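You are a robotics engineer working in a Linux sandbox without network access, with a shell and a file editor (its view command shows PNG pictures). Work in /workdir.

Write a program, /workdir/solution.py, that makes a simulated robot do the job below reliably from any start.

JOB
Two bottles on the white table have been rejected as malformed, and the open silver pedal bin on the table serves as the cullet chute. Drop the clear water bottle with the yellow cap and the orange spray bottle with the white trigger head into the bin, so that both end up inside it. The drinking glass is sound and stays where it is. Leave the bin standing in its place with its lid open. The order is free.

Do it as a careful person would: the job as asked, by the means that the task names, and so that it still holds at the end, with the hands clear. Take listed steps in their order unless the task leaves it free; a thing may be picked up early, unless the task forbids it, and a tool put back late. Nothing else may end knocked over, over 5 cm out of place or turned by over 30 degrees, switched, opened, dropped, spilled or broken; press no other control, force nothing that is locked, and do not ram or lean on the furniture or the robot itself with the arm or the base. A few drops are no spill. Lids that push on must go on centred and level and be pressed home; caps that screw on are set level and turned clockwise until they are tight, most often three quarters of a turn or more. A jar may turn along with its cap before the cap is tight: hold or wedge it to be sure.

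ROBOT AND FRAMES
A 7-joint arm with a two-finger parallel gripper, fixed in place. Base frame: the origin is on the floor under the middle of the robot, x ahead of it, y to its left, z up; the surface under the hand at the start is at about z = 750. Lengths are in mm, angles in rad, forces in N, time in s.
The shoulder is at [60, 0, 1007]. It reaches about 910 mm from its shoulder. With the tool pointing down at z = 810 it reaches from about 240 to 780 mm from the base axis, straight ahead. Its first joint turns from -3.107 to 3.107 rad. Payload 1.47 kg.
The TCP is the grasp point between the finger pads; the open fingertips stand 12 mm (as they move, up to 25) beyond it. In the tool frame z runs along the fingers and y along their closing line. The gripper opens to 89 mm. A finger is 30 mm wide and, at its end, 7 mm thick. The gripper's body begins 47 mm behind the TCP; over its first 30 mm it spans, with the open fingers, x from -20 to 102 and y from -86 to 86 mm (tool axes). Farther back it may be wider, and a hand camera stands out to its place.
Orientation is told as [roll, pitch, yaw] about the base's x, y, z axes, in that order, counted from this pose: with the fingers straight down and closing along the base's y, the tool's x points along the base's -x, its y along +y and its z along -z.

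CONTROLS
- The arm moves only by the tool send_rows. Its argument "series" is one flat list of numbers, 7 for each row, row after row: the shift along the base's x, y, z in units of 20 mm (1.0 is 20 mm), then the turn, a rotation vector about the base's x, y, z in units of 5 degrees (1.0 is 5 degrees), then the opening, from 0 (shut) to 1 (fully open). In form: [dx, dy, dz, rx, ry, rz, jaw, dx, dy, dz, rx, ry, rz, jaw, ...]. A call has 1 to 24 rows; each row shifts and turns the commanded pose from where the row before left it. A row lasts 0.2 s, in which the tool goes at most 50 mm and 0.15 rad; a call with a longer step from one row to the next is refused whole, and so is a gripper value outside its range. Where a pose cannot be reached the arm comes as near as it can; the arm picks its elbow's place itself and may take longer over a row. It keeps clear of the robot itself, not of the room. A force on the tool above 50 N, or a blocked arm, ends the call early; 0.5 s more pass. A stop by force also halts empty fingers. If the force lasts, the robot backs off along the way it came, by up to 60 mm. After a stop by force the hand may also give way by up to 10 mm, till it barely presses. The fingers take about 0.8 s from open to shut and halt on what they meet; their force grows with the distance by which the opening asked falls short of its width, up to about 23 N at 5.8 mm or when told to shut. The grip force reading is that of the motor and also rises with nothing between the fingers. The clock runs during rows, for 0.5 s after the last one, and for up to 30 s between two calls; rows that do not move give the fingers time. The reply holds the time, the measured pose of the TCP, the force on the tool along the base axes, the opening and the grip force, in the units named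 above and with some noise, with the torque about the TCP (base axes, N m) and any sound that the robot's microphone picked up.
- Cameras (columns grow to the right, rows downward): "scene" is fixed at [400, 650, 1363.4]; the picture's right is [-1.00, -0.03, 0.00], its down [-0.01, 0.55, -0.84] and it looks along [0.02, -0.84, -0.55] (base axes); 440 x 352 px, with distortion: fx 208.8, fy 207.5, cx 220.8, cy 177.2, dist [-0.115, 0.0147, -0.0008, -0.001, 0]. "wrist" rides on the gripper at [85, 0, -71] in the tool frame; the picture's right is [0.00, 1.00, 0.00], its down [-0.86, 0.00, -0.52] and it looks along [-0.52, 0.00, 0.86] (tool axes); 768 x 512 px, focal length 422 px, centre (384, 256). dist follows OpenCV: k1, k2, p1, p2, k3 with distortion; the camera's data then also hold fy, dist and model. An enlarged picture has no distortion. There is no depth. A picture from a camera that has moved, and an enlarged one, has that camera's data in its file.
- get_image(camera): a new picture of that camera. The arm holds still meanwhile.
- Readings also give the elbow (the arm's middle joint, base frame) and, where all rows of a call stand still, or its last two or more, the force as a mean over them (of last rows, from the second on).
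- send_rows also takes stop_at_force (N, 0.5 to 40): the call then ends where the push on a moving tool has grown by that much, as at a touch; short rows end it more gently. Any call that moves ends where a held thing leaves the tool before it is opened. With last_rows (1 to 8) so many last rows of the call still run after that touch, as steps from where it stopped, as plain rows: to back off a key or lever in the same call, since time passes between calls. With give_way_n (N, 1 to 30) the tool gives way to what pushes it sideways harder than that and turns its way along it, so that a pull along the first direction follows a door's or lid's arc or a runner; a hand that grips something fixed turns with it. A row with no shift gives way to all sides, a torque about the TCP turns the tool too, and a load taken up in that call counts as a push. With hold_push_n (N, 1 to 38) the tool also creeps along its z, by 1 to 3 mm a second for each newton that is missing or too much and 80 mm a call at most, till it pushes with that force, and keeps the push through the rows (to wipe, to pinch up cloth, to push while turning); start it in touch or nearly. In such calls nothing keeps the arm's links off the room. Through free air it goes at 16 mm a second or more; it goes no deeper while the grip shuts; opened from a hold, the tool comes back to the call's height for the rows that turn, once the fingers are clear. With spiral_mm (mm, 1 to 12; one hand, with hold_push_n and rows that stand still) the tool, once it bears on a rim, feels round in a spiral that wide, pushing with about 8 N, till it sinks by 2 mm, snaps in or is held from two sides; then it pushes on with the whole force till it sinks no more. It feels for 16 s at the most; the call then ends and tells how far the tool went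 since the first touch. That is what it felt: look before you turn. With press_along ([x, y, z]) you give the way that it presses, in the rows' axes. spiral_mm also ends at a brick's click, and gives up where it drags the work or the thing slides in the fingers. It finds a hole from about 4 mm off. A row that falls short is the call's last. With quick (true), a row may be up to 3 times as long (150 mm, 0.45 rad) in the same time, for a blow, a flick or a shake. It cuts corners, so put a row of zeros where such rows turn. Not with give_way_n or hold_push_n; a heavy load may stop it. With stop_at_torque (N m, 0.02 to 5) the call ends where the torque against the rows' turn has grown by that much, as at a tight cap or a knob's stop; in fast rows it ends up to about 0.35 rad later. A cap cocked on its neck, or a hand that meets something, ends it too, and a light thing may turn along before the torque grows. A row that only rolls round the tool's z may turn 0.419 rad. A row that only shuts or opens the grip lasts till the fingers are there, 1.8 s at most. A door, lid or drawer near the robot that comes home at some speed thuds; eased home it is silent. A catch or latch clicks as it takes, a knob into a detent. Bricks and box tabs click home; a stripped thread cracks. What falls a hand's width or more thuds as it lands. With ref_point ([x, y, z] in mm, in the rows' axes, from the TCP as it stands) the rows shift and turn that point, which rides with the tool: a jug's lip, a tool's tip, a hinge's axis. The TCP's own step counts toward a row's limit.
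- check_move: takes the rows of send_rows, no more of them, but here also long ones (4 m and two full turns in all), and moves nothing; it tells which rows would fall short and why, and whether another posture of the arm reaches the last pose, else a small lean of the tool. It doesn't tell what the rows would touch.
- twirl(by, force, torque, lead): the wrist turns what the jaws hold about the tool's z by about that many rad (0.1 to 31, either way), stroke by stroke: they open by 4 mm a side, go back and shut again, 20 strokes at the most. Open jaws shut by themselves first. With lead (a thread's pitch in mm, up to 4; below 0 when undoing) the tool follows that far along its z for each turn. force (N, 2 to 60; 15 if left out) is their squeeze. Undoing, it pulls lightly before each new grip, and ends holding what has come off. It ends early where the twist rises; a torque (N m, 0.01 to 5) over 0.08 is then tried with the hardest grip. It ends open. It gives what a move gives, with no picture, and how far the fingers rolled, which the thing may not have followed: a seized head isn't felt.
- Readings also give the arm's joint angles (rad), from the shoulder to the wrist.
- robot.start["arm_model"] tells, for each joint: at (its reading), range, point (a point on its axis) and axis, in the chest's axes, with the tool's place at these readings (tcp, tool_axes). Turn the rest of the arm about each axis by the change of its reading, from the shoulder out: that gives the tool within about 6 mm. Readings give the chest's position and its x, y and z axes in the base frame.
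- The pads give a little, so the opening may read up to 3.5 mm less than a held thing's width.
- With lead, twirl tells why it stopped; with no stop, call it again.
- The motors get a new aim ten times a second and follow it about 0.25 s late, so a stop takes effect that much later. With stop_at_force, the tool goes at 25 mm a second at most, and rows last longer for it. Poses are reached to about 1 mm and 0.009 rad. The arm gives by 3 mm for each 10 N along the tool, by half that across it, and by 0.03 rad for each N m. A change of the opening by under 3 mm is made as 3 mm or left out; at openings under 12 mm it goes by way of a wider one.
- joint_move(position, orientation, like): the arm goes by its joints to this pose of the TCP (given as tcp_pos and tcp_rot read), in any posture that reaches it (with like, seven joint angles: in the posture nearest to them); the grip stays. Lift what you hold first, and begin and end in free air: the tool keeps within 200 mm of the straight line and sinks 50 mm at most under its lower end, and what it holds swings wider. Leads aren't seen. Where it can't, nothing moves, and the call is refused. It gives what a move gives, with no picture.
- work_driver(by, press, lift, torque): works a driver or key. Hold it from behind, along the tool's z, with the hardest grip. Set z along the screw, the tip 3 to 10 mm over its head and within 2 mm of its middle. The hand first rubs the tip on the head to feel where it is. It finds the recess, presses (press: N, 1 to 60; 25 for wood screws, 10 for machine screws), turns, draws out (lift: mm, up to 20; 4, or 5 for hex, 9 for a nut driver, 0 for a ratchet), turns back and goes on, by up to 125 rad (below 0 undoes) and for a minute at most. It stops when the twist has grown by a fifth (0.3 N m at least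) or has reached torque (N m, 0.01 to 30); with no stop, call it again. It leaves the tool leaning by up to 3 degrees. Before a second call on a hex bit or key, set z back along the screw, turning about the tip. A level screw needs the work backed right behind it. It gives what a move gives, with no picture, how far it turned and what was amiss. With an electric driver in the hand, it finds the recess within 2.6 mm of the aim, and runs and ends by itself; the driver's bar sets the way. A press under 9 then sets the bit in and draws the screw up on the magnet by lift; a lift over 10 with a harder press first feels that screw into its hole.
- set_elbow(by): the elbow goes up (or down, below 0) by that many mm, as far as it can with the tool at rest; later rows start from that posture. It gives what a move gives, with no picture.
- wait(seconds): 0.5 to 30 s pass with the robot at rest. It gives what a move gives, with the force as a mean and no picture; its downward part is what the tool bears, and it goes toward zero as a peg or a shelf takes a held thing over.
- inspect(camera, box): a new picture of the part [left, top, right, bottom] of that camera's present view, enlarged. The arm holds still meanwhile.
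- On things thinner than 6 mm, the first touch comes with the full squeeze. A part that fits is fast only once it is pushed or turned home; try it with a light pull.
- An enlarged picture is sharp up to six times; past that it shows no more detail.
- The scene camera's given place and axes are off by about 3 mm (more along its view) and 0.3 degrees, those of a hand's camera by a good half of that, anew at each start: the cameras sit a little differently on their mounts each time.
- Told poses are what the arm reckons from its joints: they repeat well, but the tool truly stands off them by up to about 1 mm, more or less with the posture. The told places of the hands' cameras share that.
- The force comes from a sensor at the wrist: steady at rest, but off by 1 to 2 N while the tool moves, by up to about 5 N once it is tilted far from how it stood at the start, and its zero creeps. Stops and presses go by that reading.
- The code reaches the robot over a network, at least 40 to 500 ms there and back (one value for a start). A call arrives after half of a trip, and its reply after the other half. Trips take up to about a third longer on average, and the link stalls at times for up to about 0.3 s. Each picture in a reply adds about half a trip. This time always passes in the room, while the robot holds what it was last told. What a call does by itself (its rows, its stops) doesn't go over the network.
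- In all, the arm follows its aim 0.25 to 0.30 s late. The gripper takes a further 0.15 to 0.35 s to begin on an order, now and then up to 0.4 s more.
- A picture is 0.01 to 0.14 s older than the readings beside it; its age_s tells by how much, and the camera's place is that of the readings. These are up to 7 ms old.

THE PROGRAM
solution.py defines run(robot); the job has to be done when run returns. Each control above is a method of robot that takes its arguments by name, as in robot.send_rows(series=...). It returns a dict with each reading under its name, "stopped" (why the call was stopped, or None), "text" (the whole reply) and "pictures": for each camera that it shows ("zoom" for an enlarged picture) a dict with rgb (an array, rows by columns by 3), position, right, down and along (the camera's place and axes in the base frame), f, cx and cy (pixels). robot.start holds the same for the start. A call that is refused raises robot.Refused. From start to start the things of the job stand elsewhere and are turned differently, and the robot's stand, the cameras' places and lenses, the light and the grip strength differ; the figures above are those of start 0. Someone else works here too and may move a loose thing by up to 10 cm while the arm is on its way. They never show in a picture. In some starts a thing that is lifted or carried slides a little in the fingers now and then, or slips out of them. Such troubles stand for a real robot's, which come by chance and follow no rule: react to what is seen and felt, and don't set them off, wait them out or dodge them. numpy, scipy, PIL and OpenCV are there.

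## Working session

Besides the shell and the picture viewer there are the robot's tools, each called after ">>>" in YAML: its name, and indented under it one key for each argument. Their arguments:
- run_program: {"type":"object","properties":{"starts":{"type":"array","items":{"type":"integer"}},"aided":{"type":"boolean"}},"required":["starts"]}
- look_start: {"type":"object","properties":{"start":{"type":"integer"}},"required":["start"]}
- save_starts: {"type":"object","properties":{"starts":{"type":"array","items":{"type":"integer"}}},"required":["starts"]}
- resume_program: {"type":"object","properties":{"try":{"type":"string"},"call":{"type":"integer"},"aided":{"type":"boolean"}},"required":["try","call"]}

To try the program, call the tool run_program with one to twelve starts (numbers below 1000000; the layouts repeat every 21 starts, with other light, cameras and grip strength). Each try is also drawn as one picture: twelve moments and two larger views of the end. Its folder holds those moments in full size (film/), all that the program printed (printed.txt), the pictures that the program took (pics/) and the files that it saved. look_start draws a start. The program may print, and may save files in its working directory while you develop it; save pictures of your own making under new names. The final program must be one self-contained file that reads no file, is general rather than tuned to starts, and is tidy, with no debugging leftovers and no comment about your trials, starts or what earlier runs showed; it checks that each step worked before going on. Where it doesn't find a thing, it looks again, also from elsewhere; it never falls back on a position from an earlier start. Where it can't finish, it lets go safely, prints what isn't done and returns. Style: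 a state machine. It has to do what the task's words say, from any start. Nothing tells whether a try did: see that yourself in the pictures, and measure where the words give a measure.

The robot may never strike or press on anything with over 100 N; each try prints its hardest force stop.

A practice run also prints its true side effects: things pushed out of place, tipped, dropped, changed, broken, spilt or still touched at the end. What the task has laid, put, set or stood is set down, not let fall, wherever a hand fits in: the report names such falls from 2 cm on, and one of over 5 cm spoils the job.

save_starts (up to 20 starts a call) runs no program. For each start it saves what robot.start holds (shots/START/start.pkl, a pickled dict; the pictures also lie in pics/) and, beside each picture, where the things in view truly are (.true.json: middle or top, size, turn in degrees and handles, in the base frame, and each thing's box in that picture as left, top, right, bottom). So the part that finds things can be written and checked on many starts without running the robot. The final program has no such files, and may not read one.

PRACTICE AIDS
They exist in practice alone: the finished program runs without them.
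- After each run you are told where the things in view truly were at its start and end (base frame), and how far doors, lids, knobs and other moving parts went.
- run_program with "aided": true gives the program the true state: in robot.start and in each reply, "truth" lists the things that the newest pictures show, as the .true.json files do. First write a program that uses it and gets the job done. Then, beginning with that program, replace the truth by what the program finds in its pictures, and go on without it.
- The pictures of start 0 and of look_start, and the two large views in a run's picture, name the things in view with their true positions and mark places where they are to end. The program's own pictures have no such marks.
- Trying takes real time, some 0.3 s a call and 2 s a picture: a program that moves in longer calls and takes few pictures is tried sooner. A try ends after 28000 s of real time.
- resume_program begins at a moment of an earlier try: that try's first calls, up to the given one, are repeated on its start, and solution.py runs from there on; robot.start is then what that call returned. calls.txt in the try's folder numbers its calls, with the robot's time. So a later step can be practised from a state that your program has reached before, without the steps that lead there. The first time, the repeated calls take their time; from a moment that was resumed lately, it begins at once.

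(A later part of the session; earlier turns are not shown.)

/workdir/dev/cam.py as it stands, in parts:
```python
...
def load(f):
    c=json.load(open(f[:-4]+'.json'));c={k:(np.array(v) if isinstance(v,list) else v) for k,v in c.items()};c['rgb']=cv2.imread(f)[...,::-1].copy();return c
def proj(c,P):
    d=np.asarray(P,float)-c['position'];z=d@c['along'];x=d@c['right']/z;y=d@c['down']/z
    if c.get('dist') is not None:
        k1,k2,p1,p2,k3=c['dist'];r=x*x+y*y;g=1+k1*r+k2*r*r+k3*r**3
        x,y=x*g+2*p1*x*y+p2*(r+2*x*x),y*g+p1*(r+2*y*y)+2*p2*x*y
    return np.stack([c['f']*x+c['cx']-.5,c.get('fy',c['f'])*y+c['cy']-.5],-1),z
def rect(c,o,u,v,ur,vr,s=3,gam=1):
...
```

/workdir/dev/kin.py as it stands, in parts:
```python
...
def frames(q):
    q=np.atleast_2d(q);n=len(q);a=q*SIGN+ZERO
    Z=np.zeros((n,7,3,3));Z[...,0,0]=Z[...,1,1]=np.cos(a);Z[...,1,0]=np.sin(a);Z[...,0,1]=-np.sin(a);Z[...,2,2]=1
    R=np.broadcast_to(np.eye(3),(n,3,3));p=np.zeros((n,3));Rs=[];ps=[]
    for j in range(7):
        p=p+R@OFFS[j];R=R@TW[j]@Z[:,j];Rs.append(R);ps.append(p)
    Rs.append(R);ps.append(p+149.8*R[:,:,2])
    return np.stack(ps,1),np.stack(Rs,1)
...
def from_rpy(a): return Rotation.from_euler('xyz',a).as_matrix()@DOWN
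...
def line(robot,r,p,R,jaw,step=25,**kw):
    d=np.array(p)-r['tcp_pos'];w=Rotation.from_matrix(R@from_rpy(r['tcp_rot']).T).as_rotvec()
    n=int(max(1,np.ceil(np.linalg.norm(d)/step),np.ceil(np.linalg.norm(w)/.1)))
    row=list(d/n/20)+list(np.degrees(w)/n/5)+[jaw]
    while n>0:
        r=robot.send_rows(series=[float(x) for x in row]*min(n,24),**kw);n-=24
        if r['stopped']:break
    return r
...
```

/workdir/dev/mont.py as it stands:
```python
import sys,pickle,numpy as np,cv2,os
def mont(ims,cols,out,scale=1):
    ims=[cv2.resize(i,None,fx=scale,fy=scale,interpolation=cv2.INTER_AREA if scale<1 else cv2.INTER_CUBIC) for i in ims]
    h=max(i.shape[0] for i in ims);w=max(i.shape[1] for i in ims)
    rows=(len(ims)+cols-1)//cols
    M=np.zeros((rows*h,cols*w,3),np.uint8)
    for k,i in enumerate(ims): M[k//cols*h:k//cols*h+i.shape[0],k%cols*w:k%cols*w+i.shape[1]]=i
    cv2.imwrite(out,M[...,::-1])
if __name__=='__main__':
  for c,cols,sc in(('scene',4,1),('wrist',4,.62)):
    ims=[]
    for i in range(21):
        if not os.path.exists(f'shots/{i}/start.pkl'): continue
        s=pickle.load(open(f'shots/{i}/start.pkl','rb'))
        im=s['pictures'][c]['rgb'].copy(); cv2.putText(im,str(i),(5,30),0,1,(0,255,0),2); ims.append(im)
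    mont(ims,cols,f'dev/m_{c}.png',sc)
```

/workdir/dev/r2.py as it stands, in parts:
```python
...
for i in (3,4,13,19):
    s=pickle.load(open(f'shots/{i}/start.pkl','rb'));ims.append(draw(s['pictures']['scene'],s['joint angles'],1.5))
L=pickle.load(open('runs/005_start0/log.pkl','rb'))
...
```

View /workdir/dev/a.png

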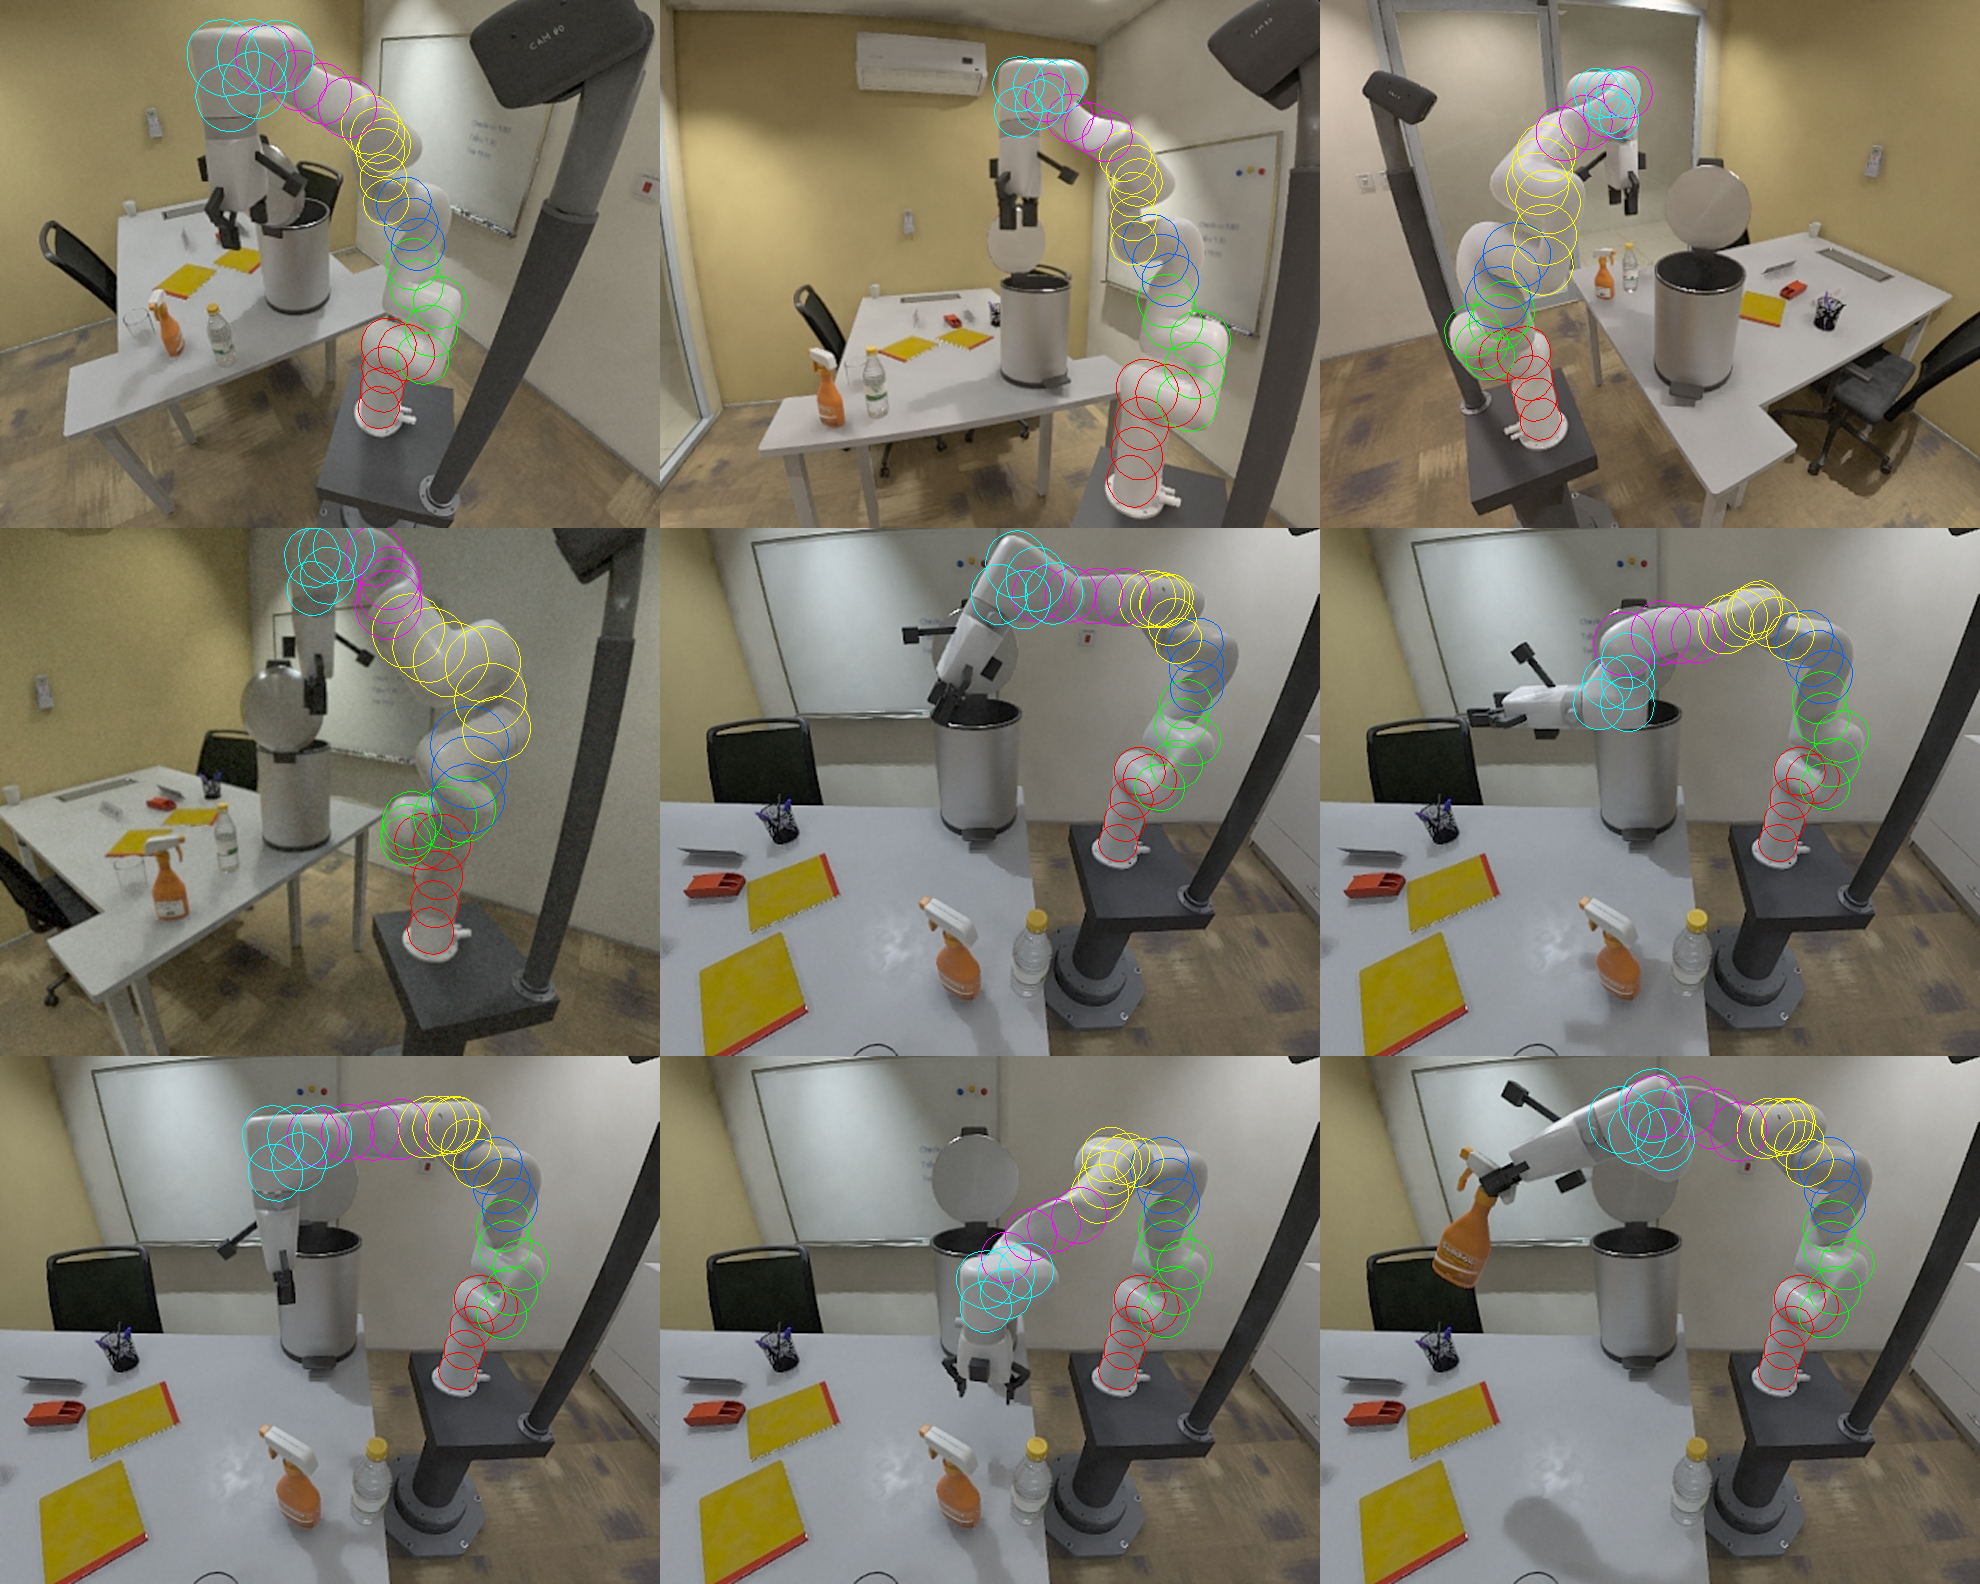

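```bash
cd /workdir; cat > dev/r3.py <<'E'
from cam import *
import re
for l in open('runs/005_start0/printed.txt'):
    if "'tcp_pos'" in l:
        d=eval(l[l.index('{'):]);P,F=frames(d['joint angles'])
        print(P[0,7]-d['tcp_pos'],Rotation.from_matrix(F[0,7]@from_rpy(d['tcp_rot']).T).magnitude().round(3),d['joint angles'])
# pole triangulation
def ray(c,u,v):
    K=np.array([[c['f'],0,c['cx']],[0,c['fy'],c['cy']],[0,0,1]]);x,y=cv2.undistortPoints(np.array([[[u,v]]],float),K,c['dist'])[0,0]
    d=c['along']+x*c['right']+y*c['down'];return d/np.linalg.norm(d)
C={i:pickle.load(open(f'shots/{i}/start.pkl','rb'))['pictures']['scene'] for i in(3,4,13,19)}
def tri(obs):
    A=0;b=0
    for i,u,v in obs:
        d=ray(C[i],u/1.5,v/1.5);M=np.eye(3)-np.outer(d,d);A=A+M;b=b+M@C[i]['position']
    return np.linalg.solve(A,b)
print(tri([(3,440,494),(13,1476-1320,404),(19,537,990-528)]),tri([(3,570,212),(4,1310-660,172),(13,1402-1320,172),(19,620,640-528)]),tri([(3,545,45),(4,1275-660,40),(13,1400-1320,95)]))
import glob
print({pickle.load(open(f,'rb'))['pictures']['scene'].get('model') for f in glob.glob('shots/*/start.pkl')})
print(np.array([pickle.load(open(f,'rb'))['pictures']['scene'].get('dist') for f in glob.glob('shots/*/start.pkl')]).round(3)[:12])
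E
python3 dev/r3.py
```

```text
Traceback (most recent call last):
  File "/workdir/dev/r3.py", line 6, in <module>
    print(P[0,7]-d['tcp_pos'],Rotation.from_matrix(F[0,7]@from_rpy(d['tcp_rot']).T).magnitude().round(3),d['joint angles'])
                              ^^^^^^^^^^^^^^^^^^^^^^^^^^^^^^^^^^^^^^^^^^^^^^^^^^^^^^^^^^^^^^^^^^^^^^^
AttributeError: 'float' object has no attribute 'round'
```

```bash
cd /workdir; sed -i 's/Rotation.from_matrix(F\[0,7\]@from_rpy(d\[.tcp_rot.\]).T).magnitude().round(3)/round(Rotation.from_matrix(F[0,7]@from_rpy(d["tcp_rot"]).T).magnitude(),3)/' dev/r3.py; python3 dev/r3.py
```

```text
[ 0.257 -0.363 -0.427] 0.003 [1.173, -0.236, -0.178, 1.264, -0.051, 2.114, -0.017]
[ 0.31   0.034 -0.442] 0.002 [0.614, -0.433, 0.009, 1.702, 0.017, 1.326, -0.021]
[-0.178 -0.62   0.28 ] 0.002 [0.262, -0.449, 0.003, 2.019, 0.0, 1.025, 0.009]
[ 0.227  0.395 -0.563] 0.003 [0.473, 0.0, -0.269, 1.895, -2.566, 0.38, 2.595]
[0.241 0.656 0.198] 0.002 [0.351, -0.068, -0.08, 1.735, -0.007, 1.475, 0.012]
[ 0.109 -0.142 -0.895] 0.003 [0.469, -0.22, 0.035, 1.894, 0.005, 1.468, 2.265]
[0.384 0.254 1.047] 0.002 [0.625, -0.194, -0.119, 2.644, 0.654, 0.391, 1.936]
[ 0.288 -0.45   0.101] 0.001 [0.742, 0.286, -0.009, 1.297, 0.005, 1.56, 1.274]
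[0.566 0.149 0.11 ] 0.002 [0.745, 0.271, 0.005, 1.719, -0.003, 1.148, 1.295]
[0.566 0.049 0.11 ] 0.002 [0.745, 0.271, 0.005, 1.719, -0.003, 1.148, 1.295]
[ 0.4   -0.598  0.085] 0.001 [0.74, 0.251, 0.01, 1.573, -0.005, 1.318, 1.286]
[ 0.222  0.161 -0.346] 0.002 [0.552, -0.017, -0.134, 1.03, -0.002, 2.131, 0.417]
[-0.549  0.144  0.167] 0.001 [0.538, -0.021, -0.122, 1.038, 0.002, 2.128, -1.145]
[-0.494  0.73  -0.425] 0.004 [0.634, -0.159, -0.161, 1.306, -0.162, 1.726, 0.429]
[ 0.066 -0.378 -0.335] 0.001 [0.609, -0.264, -0.145, 1.578, -0.298, 1.281, 0.463]
[-0.319  0.174  0.392] 0.002 [0.55, -0.281, -0.143, 1.78, -0.476, 0.827, 0.569]
[-0.513  0.267  0.742] 0.001 [0.401, -0.194, -0.11, 1.874, -0.834, 0.389, 0.878]
[-107.03   169.132  736.951] [-101.24   174.488 1406.917] [ -58.375  146.122 1555.216]
{'radial'}
[[-0.115  0.015 -0.001 -0.001  0.   ]
 [-0.115  0.015 -0.001 -0.001  0.   ]
 [-0.115  0.015 -0.001 -0.001  0.   ]
 [-0.115  0.015 -0.001 -0.001  0.   ]
 [-0.115  0.015 -0.001 -0.001  0.   ]
 [-0.115  0.015 -0.001 -0.001  0.   ]
 [-0.115  0.015 -0.001 -0.001  0.   ]
 [-0.115  0.015 -0.001 -0.001  0.   ]
 [-0.115  0.015 -0.001 -0.001  0.   ]
 [-0.115  0.015 -0.001 -0.001  0.   ]
 [-0.115  0.015 -0.001 -0.001  0.   ]
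 [-0.115  0.015 -0.001 -0.001  0.   ]]
```

```bash
cd /workdir; cat > dev/r4.py <<'E'
from cam import *
ims=[]
def T(i):
    D={}
    for c in('scene','wrist'):
        for t in json.load(open(f'shots/{i}/pics/000_{c}.true.json'))['things']: D[t['name']]=t
    return D
def fr(i):
    b=T(i)['pedal bin'];a=np.radians(b['yaw']+90);return np.array(b['centre'][:2]+[0]),np.array([np.cos(a),np.sin(a),0]),np.array([-np.sin(a),np.cos(a),0])
Z=np.array([0,0,1.])
o,u,v=fr(0)
ims.append(rect(load('runs/004_start0/pics/029_wrist.png'),o+1093*Z,u,v,(-150,170),(-150,150),2,.6))
ims.append(rect(load('runs/004_start0/pics/003_zoom.png'),o+1224*Z+135*u,v,Z*.9976+u*.07,(-150,150),(-150,170),2,.6))
ims.append(rect(load('runs/005_start0/pics/008_wrist.png'),o+775*Z,u,v,(-220,100),(-150,150),2,.6))
for i,c in((14,'scene'),(18,'scene')):
    o,u,v=fr(i);ims.append(rect(load(f'shots/{i}/pics/000_{c}.png'),o+1224*Z,u,Z,(-50,250),(-150,170),2,.6))
o,u,v=fr(15);ims.append(rect(load(f'shots/15/pics/000_wrist.png'),o+1224*Z+150*u,v,Z*.9976+u*.07,(-150,150),(-170,150),2,.6))
mont(ims,3,'dev/a.png')
E
python3 dev/r4.py
```

```text
(no output)
```

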